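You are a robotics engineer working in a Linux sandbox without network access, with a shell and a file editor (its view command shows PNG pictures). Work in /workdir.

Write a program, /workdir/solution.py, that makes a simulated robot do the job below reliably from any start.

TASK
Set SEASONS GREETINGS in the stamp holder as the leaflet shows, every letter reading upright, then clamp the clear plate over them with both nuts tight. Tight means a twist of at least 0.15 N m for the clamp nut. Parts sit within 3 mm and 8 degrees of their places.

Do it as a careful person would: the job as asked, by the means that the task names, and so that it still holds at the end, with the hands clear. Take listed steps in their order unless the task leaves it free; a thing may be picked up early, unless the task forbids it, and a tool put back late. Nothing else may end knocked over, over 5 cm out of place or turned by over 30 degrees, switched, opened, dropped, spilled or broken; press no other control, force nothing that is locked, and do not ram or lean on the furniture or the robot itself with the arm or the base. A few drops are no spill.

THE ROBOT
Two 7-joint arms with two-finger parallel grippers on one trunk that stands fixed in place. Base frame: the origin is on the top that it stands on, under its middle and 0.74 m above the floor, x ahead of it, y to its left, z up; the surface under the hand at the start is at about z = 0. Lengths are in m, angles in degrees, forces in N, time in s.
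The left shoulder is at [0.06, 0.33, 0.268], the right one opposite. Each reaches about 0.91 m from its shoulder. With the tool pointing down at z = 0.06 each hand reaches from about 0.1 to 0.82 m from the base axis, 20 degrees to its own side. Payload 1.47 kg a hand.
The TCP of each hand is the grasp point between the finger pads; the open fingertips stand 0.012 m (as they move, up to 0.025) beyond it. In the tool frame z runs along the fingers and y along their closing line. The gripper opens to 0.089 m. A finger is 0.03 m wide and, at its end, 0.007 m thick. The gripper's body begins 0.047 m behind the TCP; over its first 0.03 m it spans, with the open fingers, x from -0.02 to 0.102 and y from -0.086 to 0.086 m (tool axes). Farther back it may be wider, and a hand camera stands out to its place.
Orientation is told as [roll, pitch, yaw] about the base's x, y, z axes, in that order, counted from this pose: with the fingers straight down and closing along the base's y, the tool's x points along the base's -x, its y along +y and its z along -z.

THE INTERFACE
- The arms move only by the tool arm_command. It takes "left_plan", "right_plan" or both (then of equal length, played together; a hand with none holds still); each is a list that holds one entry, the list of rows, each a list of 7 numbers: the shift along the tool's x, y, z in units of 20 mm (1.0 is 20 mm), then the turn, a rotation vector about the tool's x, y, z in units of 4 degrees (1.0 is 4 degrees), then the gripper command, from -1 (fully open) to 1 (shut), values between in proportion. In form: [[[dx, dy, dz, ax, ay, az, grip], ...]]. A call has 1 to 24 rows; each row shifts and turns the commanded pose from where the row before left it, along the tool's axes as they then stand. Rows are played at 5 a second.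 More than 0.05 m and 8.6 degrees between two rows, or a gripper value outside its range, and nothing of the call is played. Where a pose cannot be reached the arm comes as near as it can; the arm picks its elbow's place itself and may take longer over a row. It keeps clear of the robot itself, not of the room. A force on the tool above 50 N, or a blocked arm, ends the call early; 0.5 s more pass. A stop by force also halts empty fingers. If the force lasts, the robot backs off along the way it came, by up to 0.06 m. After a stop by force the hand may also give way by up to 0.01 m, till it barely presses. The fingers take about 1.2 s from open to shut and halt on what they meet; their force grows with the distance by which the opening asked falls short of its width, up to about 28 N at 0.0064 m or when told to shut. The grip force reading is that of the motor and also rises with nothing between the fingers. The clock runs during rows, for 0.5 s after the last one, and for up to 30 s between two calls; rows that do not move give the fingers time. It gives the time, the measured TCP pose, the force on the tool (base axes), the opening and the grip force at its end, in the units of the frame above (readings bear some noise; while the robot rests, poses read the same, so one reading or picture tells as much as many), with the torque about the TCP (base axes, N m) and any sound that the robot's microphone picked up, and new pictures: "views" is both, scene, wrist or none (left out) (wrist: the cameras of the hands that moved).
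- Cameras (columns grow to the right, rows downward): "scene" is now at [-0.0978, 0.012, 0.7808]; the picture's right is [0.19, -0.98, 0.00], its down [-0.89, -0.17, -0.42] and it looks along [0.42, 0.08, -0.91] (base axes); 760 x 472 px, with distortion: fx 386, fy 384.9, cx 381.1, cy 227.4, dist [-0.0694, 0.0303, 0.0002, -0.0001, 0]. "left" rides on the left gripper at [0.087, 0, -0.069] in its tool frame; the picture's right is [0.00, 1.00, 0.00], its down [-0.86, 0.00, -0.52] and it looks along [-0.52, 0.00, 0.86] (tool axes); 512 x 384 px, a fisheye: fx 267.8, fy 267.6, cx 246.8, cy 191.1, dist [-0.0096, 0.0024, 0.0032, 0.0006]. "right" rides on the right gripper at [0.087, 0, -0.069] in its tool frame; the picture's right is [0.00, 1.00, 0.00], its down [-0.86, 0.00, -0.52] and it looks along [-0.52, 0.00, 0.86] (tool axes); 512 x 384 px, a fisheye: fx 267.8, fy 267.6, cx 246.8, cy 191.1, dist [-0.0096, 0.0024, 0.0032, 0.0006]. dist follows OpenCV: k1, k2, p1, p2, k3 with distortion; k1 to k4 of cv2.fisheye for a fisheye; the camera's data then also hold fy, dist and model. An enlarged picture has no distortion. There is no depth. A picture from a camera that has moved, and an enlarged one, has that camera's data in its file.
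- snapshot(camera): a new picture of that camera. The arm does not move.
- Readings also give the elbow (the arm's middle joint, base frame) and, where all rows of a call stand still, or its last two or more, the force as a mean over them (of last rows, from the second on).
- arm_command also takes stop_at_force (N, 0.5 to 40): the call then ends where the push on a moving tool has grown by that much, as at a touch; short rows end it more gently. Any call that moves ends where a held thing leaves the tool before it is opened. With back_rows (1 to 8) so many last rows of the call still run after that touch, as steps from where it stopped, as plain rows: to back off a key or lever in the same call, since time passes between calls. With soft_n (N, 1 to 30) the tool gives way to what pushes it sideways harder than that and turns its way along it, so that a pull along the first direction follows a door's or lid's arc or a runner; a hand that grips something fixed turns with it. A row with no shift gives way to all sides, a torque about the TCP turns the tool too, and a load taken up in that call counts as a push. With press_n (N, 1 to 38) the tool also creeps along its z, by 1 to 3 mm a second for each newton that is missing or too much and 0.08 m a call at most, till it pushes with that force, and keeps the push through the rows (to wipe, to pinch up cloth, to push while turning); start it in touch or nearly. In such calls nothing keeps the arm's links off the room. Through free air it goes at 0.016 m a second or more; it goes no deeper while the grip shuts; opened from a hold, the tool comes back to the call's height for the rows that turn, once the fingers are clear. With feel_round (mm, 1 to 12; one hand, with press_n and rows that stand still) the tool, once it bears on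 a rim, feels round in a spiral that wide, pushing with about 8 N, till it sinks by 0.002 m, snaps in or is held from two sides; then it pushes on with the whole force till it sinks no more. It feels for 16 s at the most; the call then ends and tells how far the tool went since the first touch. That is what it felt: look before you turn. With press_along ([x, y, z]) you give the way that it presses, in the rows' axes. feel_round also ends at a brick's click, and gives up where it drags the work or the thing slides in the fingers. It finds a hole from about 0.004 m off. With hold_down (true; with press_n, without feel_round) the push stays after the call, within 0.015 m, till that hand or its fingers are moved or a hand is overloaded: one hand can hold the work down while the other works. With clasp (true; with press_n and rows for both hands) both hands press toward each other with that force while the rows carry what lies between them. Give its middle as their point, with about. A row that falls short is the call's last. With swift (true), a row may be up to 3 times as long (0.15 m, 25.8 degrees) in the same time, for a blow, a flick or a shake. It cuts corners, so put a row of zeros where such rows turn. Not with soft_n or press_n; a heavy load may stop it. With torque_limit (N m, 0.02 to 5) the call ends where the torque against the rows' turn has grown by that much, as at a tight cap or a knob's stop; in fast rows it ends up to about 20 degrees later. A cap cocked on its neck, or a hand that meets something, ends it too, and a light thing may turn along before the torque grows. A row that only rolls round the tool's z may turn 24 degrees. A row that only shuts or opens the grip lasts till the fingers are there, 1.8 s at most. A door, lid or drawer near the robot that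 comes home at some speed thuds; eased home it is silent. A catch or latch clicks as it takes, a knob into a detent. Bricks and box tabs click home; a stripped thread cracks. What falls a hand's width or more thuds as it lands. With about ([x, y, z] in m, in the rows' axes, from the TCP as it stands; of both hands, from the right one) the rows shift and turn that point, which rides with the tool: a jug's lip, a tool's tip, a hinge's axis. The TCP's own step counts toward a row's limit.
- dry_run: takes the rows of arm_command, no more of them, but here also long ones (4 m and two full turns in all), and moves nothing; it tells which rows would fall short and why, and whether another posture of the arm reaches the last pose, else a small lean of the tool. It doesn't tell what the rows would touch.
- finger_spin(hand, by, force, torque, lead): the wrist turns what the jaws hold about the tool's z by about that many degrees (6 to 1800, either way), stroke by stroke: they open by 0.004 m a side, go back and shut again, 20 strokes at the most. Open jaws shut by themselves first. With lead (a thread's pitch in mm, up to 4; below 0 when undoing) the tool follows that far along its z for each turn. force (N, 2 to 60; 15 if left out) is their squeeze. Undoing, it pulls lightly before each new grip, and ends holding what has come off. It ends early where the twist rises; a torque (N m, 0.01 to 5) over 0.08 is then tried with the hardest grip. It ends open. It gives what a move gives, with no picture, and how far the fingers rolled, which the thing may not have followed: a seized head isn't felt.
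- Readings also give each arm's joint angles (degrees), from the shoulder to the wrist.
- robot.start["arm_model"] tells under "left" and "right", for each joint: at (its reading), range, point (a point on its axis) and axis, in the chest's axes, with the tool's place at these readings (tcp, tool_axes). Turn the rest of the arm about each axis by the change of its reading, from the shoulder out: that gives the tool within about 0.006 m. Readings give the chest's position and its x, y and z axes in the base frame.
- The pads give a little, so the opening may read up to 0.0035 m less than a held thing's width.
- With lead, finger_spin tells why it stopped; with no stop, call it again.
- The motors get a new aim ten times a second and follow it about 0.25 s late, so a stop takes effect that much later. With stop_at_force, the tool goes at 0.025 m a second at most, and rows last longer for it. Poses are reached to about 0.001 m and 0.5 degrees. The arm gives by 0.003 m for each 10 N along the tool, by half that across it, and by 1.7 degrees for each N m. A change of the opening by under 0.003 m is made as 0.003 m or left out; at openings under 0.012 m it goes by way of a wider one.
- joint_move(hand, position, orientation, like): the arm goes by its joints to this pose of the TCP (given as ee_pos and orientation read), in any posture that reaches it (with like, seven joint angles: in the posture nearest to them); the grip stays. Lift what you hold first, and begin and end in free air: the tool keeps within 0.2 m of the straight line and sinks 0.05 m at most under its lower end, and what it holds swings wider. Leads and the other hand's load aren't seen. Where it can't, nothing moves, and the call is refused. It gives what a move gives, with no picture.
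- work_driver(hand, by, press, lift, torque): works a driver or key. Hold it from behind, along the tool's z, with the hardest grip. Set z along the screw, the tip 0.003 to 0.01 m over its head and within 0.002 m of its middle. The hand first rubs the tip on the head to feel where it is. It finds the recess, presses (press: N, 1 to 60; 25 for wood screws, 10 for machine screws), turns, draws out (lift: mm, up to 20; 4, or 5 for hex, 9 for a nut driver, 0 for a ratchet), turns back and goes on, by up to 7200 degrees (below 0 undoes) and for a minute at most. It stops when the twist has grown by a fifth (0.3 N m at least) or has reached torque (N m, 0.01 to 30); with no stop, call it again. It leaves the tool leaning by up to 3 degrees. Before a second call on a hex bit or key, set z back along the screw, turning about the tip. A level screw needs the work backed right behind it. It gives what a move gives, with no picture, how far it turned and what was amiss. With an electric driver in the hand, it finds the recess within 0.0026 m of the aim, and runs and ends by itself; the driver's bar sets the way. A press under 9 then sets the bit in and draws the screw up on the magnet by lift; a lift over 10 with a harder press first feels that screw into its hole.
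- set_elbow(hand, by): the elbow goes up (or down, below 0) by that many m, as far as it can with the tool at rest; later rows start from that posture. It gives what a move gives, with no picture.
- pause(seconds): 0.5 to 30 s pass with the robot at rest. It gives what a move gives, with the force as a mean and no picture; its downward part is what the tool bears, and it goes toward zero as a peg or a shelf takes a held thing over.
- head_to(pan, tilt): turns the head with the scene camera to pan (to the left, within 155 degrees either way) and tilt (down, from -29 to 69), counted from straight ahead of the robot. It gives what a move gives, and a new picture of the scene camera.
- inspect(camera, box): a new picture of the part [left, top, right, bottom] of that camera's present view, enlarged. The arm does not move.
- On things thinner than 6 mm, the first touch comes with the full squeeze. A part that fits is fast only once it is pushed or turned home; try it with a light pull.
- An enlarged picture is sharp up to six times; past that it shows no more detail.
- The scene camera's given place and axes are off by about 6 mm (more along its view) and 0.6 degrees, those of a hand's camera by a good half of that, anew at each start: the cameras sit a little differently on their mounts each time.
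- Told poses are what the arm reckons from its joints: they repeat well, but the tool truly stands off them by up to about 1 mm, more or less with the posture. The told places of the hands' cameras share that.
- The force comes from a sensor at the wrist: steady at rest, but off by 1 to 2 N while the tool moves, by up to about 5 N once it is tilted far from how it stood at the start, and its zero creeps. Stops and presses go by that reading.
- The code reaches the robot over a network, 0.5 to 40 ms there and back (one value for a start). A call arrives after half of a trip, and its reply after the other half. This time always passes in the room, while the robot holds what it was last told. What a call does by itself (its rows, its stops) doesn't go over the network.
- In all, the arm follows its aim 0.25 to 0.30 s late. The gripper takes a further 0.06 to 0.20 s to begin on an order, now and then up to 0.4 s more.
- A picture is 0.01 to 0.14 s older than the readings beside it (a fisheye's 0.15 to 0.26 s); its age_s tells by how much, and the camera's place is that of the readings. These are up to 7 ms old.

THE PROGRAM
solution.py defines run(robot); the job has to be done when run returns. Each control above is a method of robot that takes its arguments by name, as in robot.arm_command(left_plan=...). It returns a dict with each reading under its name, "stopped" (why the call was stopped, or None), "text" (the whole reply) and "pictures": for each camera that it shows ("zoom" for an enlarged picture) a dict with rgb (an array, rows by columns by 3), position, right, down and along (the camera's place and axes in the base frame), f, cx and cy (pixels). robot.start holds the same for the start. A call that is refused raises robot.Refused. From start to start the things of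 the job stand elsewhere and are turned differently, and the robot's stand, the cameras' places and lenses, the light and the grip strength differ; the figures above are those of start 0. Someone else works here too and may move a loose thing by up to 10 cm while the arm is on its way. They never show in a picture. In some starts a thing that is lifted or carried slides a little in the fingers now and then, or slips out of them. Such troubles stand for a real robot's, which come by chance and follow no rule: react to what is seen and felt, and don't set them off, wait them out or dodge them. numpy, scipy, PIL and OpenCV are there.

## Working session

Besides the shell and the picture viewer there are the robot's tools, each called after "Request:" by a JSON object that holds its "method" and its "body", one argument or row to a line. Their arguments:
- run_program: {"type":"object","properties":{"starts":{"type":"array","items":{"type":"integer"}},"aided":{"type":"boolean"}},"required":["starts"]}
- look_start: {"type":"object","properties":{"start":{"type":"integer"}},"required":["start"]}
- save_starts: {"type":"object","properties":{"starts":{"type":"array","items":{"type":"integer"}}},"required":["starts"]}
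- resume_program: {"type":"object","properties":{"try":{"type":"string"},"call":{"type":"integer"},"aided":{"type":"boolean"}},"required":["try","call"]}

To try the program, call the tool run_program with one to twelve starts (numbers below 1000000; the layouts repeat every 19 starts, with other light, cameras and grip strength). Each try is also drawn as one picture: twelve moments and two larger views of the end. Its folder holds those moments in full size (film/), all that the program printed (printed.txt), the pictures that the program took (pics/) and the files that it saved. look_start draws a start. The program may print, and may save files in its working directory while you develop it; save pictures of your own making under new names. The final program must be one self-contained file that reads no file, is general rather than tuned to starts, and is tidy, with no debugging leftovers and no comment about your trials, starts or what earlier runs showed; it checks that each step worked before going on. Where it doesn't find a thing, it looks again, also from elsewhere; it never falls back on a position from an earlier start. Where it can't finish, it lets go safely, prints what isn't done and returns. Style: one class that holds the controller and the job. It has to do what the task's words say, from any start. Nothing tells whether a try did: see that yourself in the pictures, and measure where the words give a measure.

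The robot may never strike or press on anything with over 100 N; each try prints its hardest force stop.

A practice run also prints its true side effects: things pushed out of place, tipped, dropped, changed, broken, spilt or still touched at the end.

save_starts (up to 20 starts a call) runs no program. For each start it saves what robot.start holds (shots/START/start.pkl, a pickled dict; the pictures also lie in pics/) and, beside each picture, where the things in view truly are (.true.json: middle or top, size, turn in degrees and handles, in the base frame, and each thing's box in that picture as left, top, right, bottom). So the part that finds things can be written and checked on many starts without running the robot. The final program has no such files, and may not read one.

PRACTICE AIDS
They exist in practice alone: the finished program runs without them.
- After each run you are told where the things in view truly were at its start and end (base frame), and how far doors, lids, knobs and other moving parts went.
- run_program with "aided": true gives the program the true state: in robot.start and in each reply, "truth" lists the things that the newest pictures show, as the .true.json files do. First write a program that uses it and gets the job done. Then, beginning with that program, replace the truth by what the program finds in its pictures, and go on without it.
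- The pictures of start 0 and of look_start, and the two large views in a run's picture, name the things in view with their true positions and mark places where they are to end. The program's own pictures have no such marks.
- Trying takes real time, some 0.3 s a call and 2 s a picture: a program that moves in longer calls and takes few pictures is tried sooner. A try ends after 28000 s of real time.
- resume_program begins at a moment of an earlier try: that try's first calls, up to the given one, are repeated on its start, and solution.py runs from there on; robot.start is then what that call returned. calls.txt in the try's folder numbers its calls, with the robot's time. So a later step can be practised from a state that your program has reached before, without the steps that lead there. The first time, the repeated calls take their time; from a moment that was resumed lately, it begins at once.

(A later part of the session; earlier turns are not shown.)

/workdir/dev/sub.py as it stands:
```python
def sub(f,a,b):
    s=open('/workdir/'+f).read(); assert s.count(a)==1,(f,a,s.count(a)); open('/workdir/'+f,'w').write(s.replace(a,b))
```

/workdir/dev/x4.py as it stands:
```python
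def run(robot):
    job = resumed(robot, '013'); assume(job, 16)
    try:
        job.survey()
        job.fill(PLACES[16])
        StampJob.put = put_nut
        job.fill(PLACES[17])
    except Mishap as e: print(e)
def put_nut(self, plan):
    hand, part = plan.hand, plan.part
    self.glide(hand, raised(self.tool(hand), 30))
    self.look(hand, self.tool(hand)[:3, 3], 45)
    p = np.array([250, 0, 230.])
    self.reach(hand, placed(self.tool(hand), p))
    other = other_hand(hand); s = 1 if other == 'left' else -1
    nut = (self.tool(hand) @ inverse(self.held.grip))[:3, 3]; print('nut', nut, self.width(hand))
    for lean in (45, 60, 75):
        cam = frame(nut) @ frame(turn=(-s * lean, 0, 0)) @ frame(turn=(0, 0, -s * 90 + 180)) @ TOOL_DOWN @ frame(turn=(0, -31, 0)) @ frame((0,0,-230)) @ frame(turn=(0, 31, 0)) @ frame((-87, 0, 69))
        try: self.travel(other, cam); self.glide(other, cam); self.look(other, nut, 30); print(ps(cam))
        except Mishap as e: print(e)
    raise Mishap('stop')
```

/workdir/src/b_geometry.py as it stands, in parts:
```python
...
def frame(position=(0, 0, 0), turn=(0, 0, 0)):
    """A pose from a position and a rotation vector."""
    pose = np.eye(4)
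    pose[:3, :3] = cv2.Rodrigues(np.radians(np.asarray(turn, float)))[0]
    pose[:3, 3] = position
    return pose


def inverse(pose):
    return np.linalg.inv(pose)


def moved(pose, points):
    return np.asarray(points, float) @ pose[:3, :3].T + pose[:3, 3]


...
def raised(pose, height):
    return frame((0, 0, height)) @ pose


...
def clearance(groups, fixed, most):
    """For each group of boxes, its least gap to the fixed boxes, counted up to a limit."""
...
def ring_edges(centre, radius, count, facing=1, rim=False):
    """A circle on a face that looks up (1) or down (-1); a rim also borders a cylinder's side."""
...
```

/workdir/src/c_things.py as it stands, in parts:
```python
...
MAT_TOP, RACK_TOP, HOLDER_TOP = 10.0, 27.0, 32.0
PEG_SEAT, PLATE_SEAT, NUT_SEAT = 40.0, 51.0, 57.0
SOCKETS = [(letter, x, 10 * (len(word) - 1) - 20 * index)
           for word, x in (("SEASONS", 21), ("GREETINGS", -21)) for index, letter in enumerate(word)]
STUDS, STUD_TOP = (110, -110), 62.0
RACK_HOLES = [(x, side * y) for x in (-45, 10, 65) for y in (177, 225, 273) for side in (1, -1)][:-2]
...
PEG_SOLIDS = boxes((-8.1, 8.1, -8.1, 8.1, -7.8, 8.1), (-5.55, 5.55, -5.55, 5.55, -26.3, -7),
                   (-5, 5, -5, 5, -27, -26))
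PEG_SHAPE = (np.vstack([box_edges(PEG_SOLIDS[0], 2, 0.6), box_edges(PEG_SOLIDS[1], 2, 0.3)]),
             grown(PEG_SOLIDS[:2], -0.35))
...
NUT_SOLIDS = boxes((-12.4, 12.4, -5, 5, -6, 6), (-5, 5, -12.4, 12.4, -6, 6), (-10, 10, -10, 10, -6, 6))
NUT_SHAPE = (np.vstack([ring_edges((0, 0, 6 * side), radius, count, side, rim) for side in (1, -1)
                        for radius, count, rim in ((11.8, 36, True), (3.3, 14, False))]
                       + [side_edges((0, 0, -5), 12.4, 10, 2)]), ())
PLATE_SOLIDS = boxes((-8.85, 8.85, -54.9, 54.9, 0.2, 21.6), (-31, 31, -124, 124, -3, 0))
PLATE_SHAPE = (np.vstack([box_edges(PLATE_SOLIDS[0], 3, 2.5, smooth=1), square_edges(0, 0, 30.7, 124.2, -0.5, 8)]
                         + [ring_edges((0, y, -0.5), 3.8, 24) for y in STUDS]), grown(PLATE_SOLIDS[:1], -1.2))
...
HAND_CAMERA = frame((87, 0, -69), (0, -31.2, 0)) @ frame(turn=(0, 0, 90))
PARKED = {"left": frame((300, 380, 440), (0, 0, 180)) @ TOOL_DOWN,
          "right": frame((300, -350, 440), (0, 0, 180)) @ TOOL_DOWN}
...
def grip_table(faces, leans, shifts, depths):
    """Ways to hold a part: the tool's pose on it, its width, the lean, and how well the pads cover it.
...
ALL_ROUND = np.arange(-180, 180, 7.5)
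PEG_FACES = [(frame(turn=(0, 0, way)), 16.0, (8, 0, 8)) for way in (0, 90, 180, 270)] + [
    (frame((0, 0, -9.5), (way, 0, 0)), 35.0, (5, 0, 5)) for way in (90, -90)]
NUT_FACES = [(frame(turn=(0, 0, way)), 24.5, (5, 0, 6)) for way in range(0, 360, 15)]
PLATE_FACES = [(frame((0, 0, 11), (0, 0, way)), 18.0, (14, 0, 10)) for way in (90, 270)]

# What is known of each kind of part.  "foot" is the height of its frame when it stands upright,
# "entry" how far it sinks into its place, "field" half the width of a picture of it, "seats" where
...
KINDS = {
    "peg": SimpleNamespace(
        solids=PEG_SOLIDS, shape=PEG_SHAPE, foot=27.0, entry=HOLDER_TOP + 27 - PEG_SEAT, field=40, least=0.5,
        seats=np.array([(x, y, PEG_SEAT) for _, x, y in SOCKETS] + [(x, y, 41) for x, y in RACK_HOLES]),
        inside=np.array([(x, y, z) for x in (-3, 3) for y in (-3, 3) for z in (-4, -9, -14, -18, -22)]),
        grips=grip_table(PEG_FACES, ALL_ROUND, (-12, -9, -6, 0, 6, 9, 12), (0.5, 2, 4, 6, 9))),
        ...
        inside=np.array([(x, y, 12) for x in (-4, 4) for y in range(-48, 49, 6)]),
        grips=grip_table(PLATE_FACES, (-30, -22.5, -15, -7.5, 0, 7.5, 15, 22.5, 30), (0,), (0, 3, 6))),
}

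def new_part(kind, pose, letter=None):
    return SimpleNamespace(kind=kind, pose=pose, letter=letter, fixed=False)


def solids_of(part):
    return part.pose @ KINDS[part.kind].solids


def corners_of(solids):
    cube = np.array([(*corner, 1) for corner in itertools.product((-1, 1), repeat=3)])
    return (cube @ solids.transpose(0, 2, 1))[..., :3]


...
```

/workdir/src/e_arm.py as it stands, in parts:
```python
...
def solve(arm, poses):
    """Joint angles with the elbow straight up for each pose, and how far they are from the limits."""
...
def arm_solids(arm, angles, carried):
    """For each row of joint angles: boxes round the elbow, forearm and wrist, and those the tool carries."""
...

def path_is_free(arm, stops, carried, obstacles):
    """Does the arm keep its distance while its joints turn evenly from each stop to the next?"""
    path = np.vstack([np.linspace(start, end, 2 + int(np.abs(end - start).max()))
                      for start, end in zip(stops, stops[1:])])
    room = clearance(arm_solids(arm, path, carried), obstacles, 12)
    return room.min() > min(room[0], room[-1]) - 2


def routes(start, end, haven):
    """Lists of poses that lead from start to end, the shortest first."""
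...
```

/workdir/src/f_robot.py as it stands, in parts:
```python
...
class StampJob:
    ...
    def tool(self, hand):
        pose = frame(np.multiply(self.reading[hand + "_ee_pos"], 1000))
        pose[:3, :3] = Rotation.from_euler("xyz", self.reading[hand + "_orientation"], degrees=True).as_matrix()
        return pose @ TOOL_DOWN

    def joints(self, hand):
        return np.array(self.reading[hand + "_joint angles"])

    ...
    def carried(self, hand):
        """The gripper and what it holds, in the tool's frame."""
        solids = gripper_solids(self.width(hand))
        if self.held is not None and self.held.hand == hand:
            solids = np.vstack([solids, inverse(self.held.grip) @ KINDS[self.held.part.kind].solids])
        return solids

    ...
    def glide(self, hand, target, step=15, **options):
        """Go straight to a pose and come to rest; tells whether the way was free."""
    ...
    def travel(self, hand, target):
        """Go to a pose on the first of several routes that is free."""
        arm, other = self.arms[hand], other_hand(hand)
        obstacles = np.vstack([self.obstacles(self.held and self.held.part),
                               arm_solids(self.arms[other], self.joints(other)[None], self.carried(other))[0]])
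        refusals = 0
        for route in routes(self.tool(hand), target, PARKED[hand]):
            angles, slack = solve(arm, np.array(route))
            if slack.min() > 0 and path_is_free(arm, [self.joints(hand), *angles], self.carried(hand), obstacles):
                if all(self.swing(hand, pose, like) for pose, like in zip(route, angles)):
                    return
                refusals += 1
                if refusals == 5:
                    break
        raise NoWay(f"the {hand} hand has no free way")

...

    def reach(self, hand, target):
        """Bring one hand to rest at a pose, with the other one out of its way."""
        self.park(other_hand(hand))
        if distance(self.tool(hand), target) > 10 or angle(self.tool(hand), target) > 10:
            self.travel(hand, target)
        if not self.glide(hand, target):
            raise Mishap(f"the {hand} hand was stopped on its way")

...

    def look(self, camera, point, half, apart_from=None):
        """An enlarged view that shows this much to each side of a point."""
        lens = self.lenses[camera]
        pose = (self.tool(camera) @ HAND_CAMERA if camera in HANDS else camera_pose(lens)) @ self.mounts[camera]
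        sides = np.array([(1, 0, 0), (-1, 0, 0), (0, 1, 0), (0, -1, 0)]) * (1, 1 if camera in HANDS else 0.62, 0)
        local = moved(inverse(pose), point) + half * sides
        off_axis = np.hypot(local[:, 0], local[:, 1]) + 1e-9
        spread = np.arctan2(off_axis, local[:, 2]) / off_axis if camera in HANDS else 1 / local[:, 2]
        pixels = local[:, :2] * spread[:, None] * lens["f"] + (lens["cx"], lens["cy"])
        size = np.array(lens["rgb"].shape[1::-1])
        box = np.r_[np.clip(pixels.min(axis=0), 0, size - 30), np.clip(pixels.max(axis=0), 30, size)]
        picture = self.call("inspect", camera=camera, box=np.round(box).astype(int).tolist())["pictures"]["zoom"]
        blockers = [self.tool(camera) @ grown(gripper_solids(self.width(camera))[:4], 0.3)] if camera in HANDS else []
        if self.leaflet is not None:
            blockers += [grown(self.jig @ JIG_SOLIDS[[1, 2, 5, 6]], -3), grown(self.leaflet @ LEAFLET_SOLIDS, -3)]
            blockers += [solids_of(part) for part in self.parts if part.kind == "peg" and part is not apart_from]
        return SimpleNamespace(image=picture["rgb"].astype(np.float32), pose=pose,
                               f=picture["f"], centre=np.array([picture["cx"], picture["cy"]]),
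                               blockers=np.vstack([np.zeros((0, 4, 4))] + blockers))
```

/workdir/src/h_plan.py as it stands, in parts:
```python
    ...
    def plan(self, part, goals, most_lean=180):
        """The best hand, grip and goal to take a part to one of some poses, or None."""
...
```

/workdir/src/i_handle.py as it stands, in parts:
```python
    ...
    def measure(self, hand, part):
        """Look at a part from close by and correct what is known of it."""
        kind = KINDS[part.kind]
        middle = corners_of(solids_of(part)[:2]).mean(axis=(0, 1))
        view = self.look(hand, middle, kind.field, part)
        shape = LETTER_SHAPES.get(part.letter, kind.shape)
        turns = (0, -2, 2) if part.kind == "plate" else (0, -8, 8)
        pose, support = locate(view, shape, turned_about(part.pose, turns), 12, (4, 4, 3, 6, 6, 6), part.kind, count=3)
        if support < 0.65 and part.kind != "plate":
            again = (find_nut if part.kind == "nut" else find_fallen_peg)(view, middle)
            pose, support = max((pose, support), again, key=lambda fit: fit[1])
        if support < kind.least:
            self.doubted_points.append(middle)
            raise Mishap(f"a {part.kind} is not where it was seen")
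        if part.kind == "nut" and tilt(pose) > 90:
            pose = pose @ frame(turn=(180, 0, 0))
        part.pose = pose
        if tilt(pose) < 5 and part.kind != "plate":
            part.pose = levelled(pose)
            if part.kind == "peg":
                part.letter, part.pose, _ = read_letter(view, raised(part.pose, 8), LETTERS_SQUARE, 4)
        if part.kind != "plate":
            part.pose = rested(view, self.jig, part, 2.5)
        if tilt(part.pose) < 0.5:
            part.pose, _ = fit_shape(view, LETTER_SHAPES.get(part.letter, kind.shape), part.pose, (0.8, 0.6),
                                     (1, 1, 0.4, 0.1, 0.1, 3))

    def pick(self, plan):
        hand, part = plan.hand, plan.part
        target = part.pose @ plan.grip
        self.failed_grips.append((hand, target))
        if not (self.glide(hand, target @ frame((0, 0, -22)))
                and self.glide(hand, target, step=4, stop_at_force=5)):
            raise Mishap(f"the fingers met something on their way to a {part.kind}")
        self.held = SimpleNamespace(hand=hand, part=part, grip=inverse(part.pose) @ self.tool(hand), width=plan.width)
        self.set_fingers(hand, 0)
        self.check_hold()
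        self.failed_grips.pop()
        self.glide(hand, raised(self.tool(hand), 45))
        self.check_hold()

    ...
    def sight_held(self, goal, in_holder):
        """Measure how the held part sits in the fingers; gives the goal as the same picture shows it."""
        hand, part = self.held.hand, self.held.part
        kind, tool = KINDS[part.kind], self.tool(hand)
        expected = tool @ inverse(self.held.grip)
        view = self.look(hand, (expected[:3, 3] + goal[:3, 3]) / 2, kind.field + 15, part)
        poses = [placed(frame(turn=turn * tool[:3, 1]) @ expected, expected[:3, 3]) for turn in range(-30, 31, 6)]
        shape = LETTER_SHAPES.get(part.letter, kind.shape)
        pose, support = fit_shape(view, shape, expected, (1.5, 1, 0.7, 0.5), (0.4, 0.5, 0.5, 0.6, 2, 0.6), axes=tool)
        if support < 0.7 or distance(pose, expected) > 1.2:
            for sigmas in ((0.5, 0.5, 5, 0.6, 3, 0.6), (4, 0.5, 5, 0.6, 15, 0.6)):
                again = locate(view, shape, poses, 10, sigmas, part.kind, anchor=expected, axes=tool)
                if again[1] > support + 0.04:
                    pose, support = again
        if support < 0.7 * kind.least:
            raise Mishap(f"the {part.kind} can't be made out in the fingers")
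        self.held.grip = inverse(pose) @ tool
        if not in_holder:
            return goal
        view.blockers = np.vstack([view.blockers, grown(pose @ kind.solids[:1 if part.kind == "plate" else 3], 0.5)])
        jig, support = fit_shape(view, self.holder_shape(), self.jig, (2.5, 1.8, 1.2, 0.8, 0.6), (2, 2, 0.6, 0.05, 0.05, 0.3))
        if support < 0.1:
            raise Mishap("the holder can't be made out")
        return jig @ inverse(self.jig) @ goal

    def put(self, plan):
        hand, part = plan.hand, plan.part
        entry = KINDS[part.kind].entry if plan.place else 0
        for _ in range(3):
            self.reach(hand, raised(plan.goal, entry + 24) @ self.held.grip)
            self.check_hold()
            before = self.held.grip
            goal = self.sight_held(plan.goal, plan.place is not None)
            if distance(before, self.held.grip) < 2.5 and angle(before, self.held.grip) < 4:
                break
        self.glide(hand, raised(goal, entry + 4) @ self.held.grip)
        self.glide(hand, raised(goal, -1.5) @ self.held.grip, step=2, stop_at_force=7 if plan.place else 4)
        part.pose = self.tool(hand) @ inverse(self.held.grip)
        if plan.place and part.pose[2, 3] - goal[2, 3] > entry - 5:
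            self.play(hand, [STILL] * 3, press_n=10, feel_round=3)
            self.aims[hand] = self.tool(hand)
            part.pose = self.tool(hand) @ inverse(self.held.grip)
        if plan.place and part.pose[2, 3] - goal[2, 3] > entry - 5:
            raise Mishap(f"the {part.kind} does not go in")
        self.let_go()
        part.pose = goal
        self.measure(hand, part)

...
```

View /workdir/scratch/a.png

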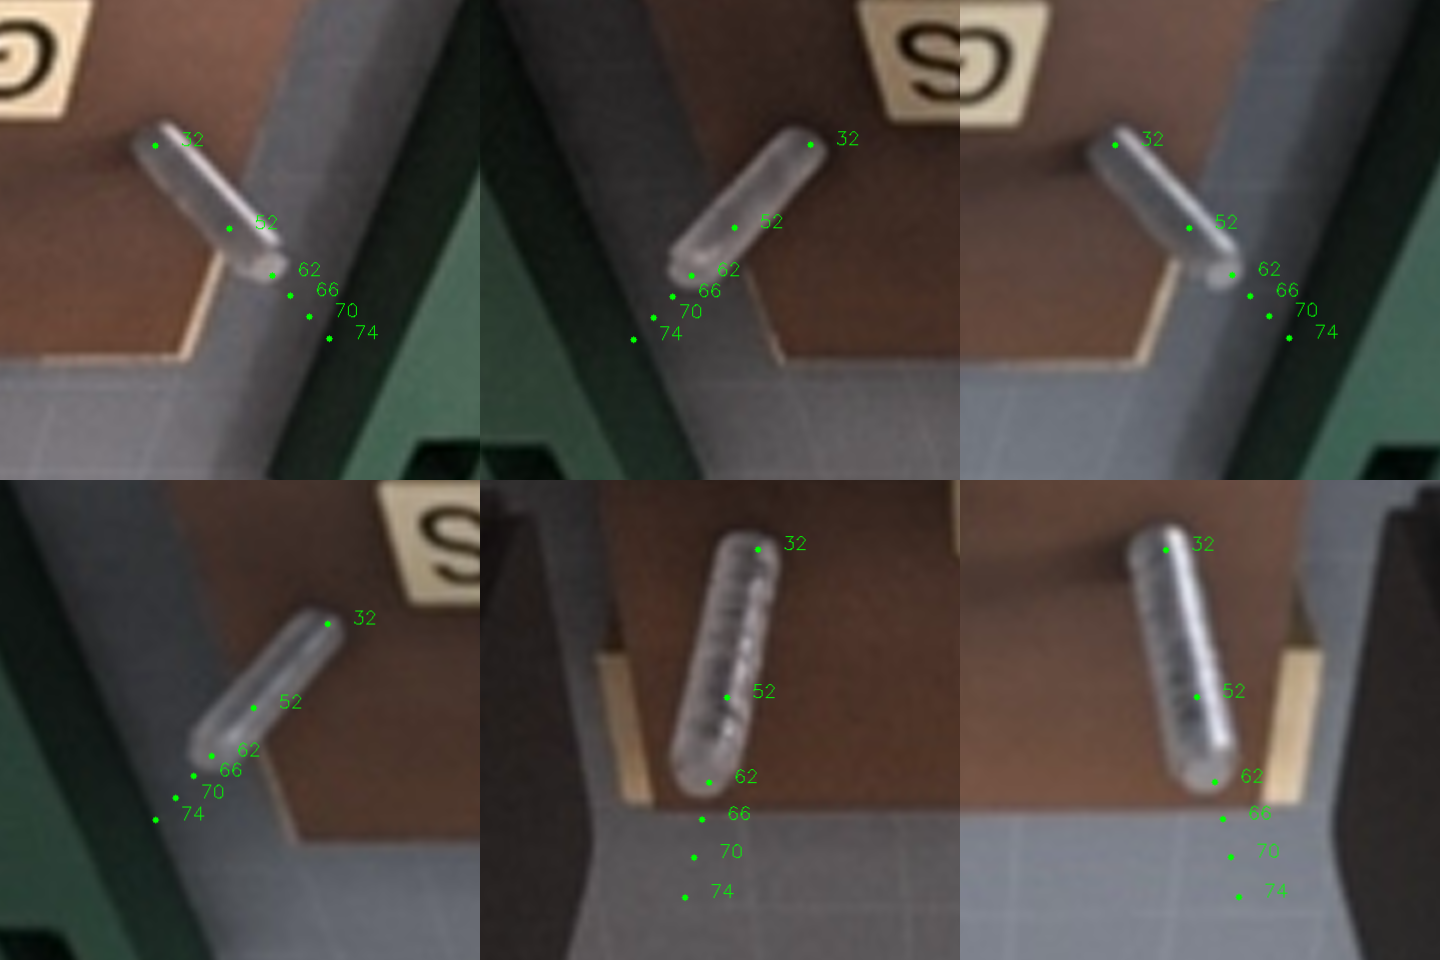

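```bash
cd /workdir; python3 - <<'E'
exec(open('dev/sub.py').read())
f='src/e_arm.py'
sub(f,'''def path_is_free(arm, stops, carried, obstacles):
    """Does the arm keep its distance while its joints turn evenly from each stop to the next?"""
    path = np.vstack([np.linspace(start, end, 2 + int(np.abs(end - start).max()))
                      for start, end in zip(stops, stops[1:])])
    room = clearance(arm_solids(arm, path, carried), obstacles, 12)
    return room.min() > min(room[0], room[-1]) - 2
''','''def path_is_free(arm, stops, carried, obstacles, margin):
    """Does the arm keep that distance, or what it has at either end, while its joints turn from stop to stop?"""
    path = np.vstack([np.linspace(start, end, 2 + int(np.abs(end - start).max() / 1.5))
                      for start, end in zip(stops, stops[1:])])
    solids = arm_solids(arm, path, carried)
    for members in (solids[:, :-len(carried)], solids[:, -len(carried):]):
        room = clearance(members, obstacles, margin)
        if room.min() < min(room[0], room[-1]) - 2:
            return False
    return True
''')
f='src/f_robot.py'
sub(f,'''        for route in routes(self.tool(hand), target, PARKED[hand]):
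            angles, slack = solve(arm, np.array(route))
            if slack.min() > 0 and path_is_free(arm, [self.joints(hand), *angles], self.carried(hand), obstacles):''','''        for margin, route in itertools.product((32, 14), routes(self.tool(hand), target, PARKED[hand])):
            angles, slack = solve(arm, np.array(route))
            stops = [self.joints(hand), *angles]
            if slack.min() > 0 and path_is_free(arm, stops, self.carried(hand), obstacles, margin):''')
sub(f,'''    def reach(self, hand, target):
        """Bring one hand to rest at a pose, with the other one out of its way."""''','''    def reach(self, hand, target, descent=0):
        """Bring one hand to rest at a pose, at last straight down by the descent, with the other one out of its way."""''')
sub(f,"            self.travel(hand, target)\n        if not self.glide","            self.travel(hand, raised(target, descent))\n        if not self.glide")
f='src/i_handle.py'
sub(f,"self.reach(hand, raised(plan.goal, entry + 24) @ self.held.grip)","self.reach(hand, raised(plan.goal, entry + 20) @ self.held.grip, 30)")
sub(f,"self.glide(hand, raised(self.tool(hand), 45))","self.glide(hand, raised(self.tool(hand), 70))")
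f='src/c_things.py'
sub(f,"PLATE_FACES = [(frame((0, 0, 11), (0, 0, way)), 18.0, (14, 0, 10)) for way in (90, 270)]","PLATE_FACES = [(frame(turn=(0, 0, way)) @ frame((-15, 0, 11)), 18.0, (14, 0, 10)) for way in (90, 270)]")
sub(f,"(-30, -22.5, -15, -7.5, 0, 7.5, 15, 22.5, 30)","(0, 7.5, 15, 22.5, 30)")
E
cat > dev/t8.py <<'E'
exec(open('/workdir/dev/ld.py').read())
g=KINDS['plate'].grips
for P,l,h in zip(g.poses,g.leans,g.holds):
    C=P@HAND_CAMERA;loc=moved(inverse(C),[(0,110,0),(0,-110,0)])
    print(l,'%.2f'%h,P[:3,3],'cam',C[:3,3],'hole angles',np.degrees(np.arctan2(loc[:,1],loc[:,2])))
E
python3 dev/t8.py | head -15
```

```text
0.0 0.43 [ -0.  -15.   35.5] cam [  -0.  -102.   104.5] hole angles [ 32.56 -35.58]
0.0 0.57 [ -0.  -15.   32.5] cam [  -0.  -102.   101.5] hole angles [ 33.22 -35.71]
0.0 0.68 [ -0.  -15.   29.5] cam [  -0.  -102.    98.5] hole angles [ 33.88 -35.84]
7.5 0.49 [ -0.   -11.8   35.29] cam [ -0.   -89.05 115.06] hole angles [ 36.27 -34.02]
7.5 0.63 [ -0.   -12.19  32.32] cam [ -0.   -89.44 112.08] hole angles [ 36.97 -34.09]
7.5 0.75 [ -0.   -12.59  29.34] cam [ -0.   -89.83 109.11] hole angles [ 37.67 -34.17]
15.0 0.45 [-0.   -8.66 34.67] cam [ -0.   -74.84 123.83] hole angles [ 39.98 -32.05]
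15.0 0.59 [-0.   -9.44 31.77] cam [ -0.   -75.61 120.93] hole angles [ 40.71 -32.07]
15.0 0.70 [ -0.   -10.21  28.87] cam [ -0.   -76.39 118.04] hole angles [ 41.45 -32.09]
22.5 0.45 [-0.   -5.62 33.64] cam [ -0.   -59.6  130.68] hole angles [ 43.69 -29.79]
22.5 0.61 [-0.   -6.77 30.86] cam [ -0.   -60.74 127.9 ] hole angles [ 44.46 -29.76]
22.5 0.70 [-0.   -7.92 28.09] cam [ -0.   -61.89 125.13] hole angles [ 45.25 -29.73]
30.0 0.45 [-0.   -2.75 32.22] cam [ -0.   -43.59 135.47] hole angles [ 47.39 -27.31]
30.0 0.59 [-0.   -4.25 29.62] cam [ -0.   -45.09 132.88] hole angles [ 48.21 -27.23]
30.0 0.70 [-0.   -5.75 27.02] cam [ -0.   -46.59 130.28] hole angles [ 49.04 -27.15]
```

```bash
cd /workdir; python3 - <<'E'
exec(open('dev/sub.py').read())
f='src/f_robot.py'
sub(f,'''    def look(self, camera, point, half, apart_from=None):
        """An enlarged view that shows this much to each side of a point."""''','''    def look(self, camera, points, half, apart_from=None):
        """An enlarged view that shows this much to each side of a point, or of several."""''')
sub(f,"local = moved(inverse(pose), point) + half * sides","local = (moved(inverse(pose), points).reshape(-1, 1, 3) + half * sides).reshape(-1, 3)")
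f='src/c_things.py'
s=open(f).read()
a=s.index('# What is known of each kind');b=s.index('def new_part')
s=s[:a]+'''# What is known of each kind of part:
#   foot    the height of its frame when it stands upright
#   entry   how far it sinks into its place
#   marks   points that a close picture of it has to show
#   inside  points that have its own colour from any side
#   seats   where the jig may hold it
#   lookout from where, beside its place, it is best seen in the fingers
KINDS = {
    "peg": SimpleNamespace(
        solids=PEG_SOLIDS, shape=PEG_SHAPE, foot=27.0, entry=HOLDER_TOP + 27 - PEG_SEAT, marks=[(0, 0, -9)],
        inside=np.array([(x, y, z) for x in (-3, 3) for y in (-3, 3) for z in (-4, -9, -14, -18, -22)]),
        seats=np.array([(x, y, PEG_SEAT) for _, x, y in SOCKETS] + [(x, y, 41) for x, y in RACK_HOLES]),
        lookout=(0, 0, 0), grips=grip_table(PEG_FACES, ALL_ROUND, (-12, -9, -6, 0, 6, 9, 12), (0.5, 2, 4, 6, 9))),
    "nut": SimpleNamespace(
        solids=NUT_SOLIDS, shape=NUT_SHAPE, foot=6.0, entry=STUD_TOP + 6 - NUT_SEAT, marks=[(0, 0, 0)],
        inside=ring_edges((0, 0, 0), 9, 20)[:, :3], seats=np.array([(0, y, NUT_SEAT) for y in STUDS]),
        lookout=(0, 0, 0), grips=grip_table(NUT_FACES, ALL_ROUND[12:37], (-11, -8, 0, 8, 11), (2, 4, 6.5))),
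    "plate": SimpleNamespace(
        solids=PLATE_SOLIDS, shape=PLATE_SHAPE, foot=3.0, entry=STUD_TOP + 3 - PLATE_SEAT,
        marks=[(0, 90, 0), (0, -90, 0)], inside=np.array([(x, y, 12) for x in (-4, 4) for y in range(-48, 49, 6)]),
        seats=np.array([(0, 0, PLATE_SEAT)]),
        lookout=(-70, 0, 0), grips=grip_table(PLATE_FACES, (0, 7.5, 15, 22.5, 30), (0,), (0, 3, 6.5))),
}


'''+s[b:]
open(f,'w').write(s)
f='src/i_handle.py'
sub(f,'''        middle = corners_of(solids_of(part)[:2]).mean(axis=(0, 1))
        view = self.look(hand, middle, kind.field, part)''','''        marks = moved(part.pose, kind.marks)
        middle = marks.mean(axis=0)
        view = self.look(hand, marks, 40, part)''')
sub(f,"if support < kind.least:","if support < 0.5:")
sub(f,"if support < 0.7 * kind.least:","if support < 0.35:")
sub(f,"view = self.look(hand, (expected[:3, 3] + goal[:3, 3]) / 2, kind.field + 15, part)","view = self.look(hand, np.vstack([moved(expected, kind.marks), moved(goal, kind.marks)]), 40, part)")
sub(f,'''        for _ in range(3):
            self.reach(hand, raised(plan.goal, entry + 20) @ self.held.grip, 30)''','''        aside = frame(self.jig[:3, :3] @ KINDS[part.kind].lookout)
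        for _ in range(3):
            self.reach(hand, aside @ raised(plan.goal, entry + 20) @ self.held.grip, 30)''')
sub(f,'''        self.glide(hand, raised(goal, entry + 4) @ self.held.grip)
''','''        if part.kind == "plate":
            self.glide(hand, raised(goal, entry + 20) @ self.held.grip)
        self.glide(hand, raised(goal, entry + 4) @ self.held.grip)
''')
E
python3 dev/build.py dev/tail.py dev/x4.py
```

```text
1529 lines
```

Request:
{"method": "resume_program", "body": {
  "try": "013_start0",
  "call": 301
}}

```text
start 0: the program ran to its end; ended at 690 s after 227 calls; force stops 0; side effects: none; picture: runs/021_start0/film.png
truly, at the start (base frame, m): peg letter s middle [0.399, 0.128, 0.028], turned -3.0 degrees; peg letter e middle [0.293, 0.307, 0.028], turned 160.0 degrees; peg letter a middle [0.233, -0.286, 0.028], turned 174.0 degrees; peg letter s middle [0.405, 0.187, 0.032], turned -90.0 degrees; peg letter o middle [0.306, -0.309, 0.028], turned 4.0 degrees; peg letter n middle [0.442, -0.265, 0.028], turned 29.0 degrees; peg letter s middle [0.445, -0.21, 0.028], turned -90.0 degrees; peg letter g middle [0.231, 0.303, 0.028], turned -90.0 degrees; peg letter r middle [0.423, -0.043, 0.028], turned 175.0 degrees; peg letter e middle [0.374, -0.301, 0.028], turned -45.0 degrees; peg letter e middle [0.371, 0.329, 0.028], turned -65.0 degrees; peg letter t middle [0.405, 0.235, 0.032], turned -180.0 degrees; peg letter i middle [0.259, -0.03, 0.028], turned -91.0 degrees; peg letter n middle [0.441, 0.272, 0.028], turned 37.0 degrees; peg letter g middle [0.254, -0.151, 0.028], turned -65.0 degrees; peg letter s middle [0.28, -0.101, 0.028], turned -173.0 degrees
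truly, at the end (base frame, m): peg letter s middle [0.361, 0.01, 0.031], turned -90.0 degrees; peg letter e middle [0.361, 0.05, 0.031], turned -90.0 degrees; peg letter a middle [0.361, 0.03, 0.031], turned -90.0 degrees; peg letter s middle [0.319, -0.071, 0.031], turned -91.0 degrees; peg letter o middle [0.361, -0.01, 0.031], turned 90.0 degrees; peg letter n middle [0.361, -0.03, 0.031], turned 90.0 degrees; peg letter s middle [0.36, 0.069, 0.031], turned -90.0 degrees; peg letter g middle [0.319, -0.051, 0.031], turned -90.0 degrees; peg letter r middle [0.319, 0.07, 0.031], turned -90.0 degrees; peg letter e middle [0.319, 0.029, 0.031], turned -90.0 degrees; peg letter e middle [0.319, 0.049, 0.031], turned -90.0 degrees; peg letter t middle [0.319, 0.01, 0.031], turned -90.0 degrees; peg letter i middle [0.319, -0.01, 0.031], turned -90.0 degrees; peg letter n middle [0.319, -0.031, 0.031], turned -90.0 degrees; peg letter g middle [0.319, 0.09, 0.031], turned -90.0 degrees; peg letter s middle [0.361, -0.05, 0.031], turned -90.0 degrees
no plate came into its place
```

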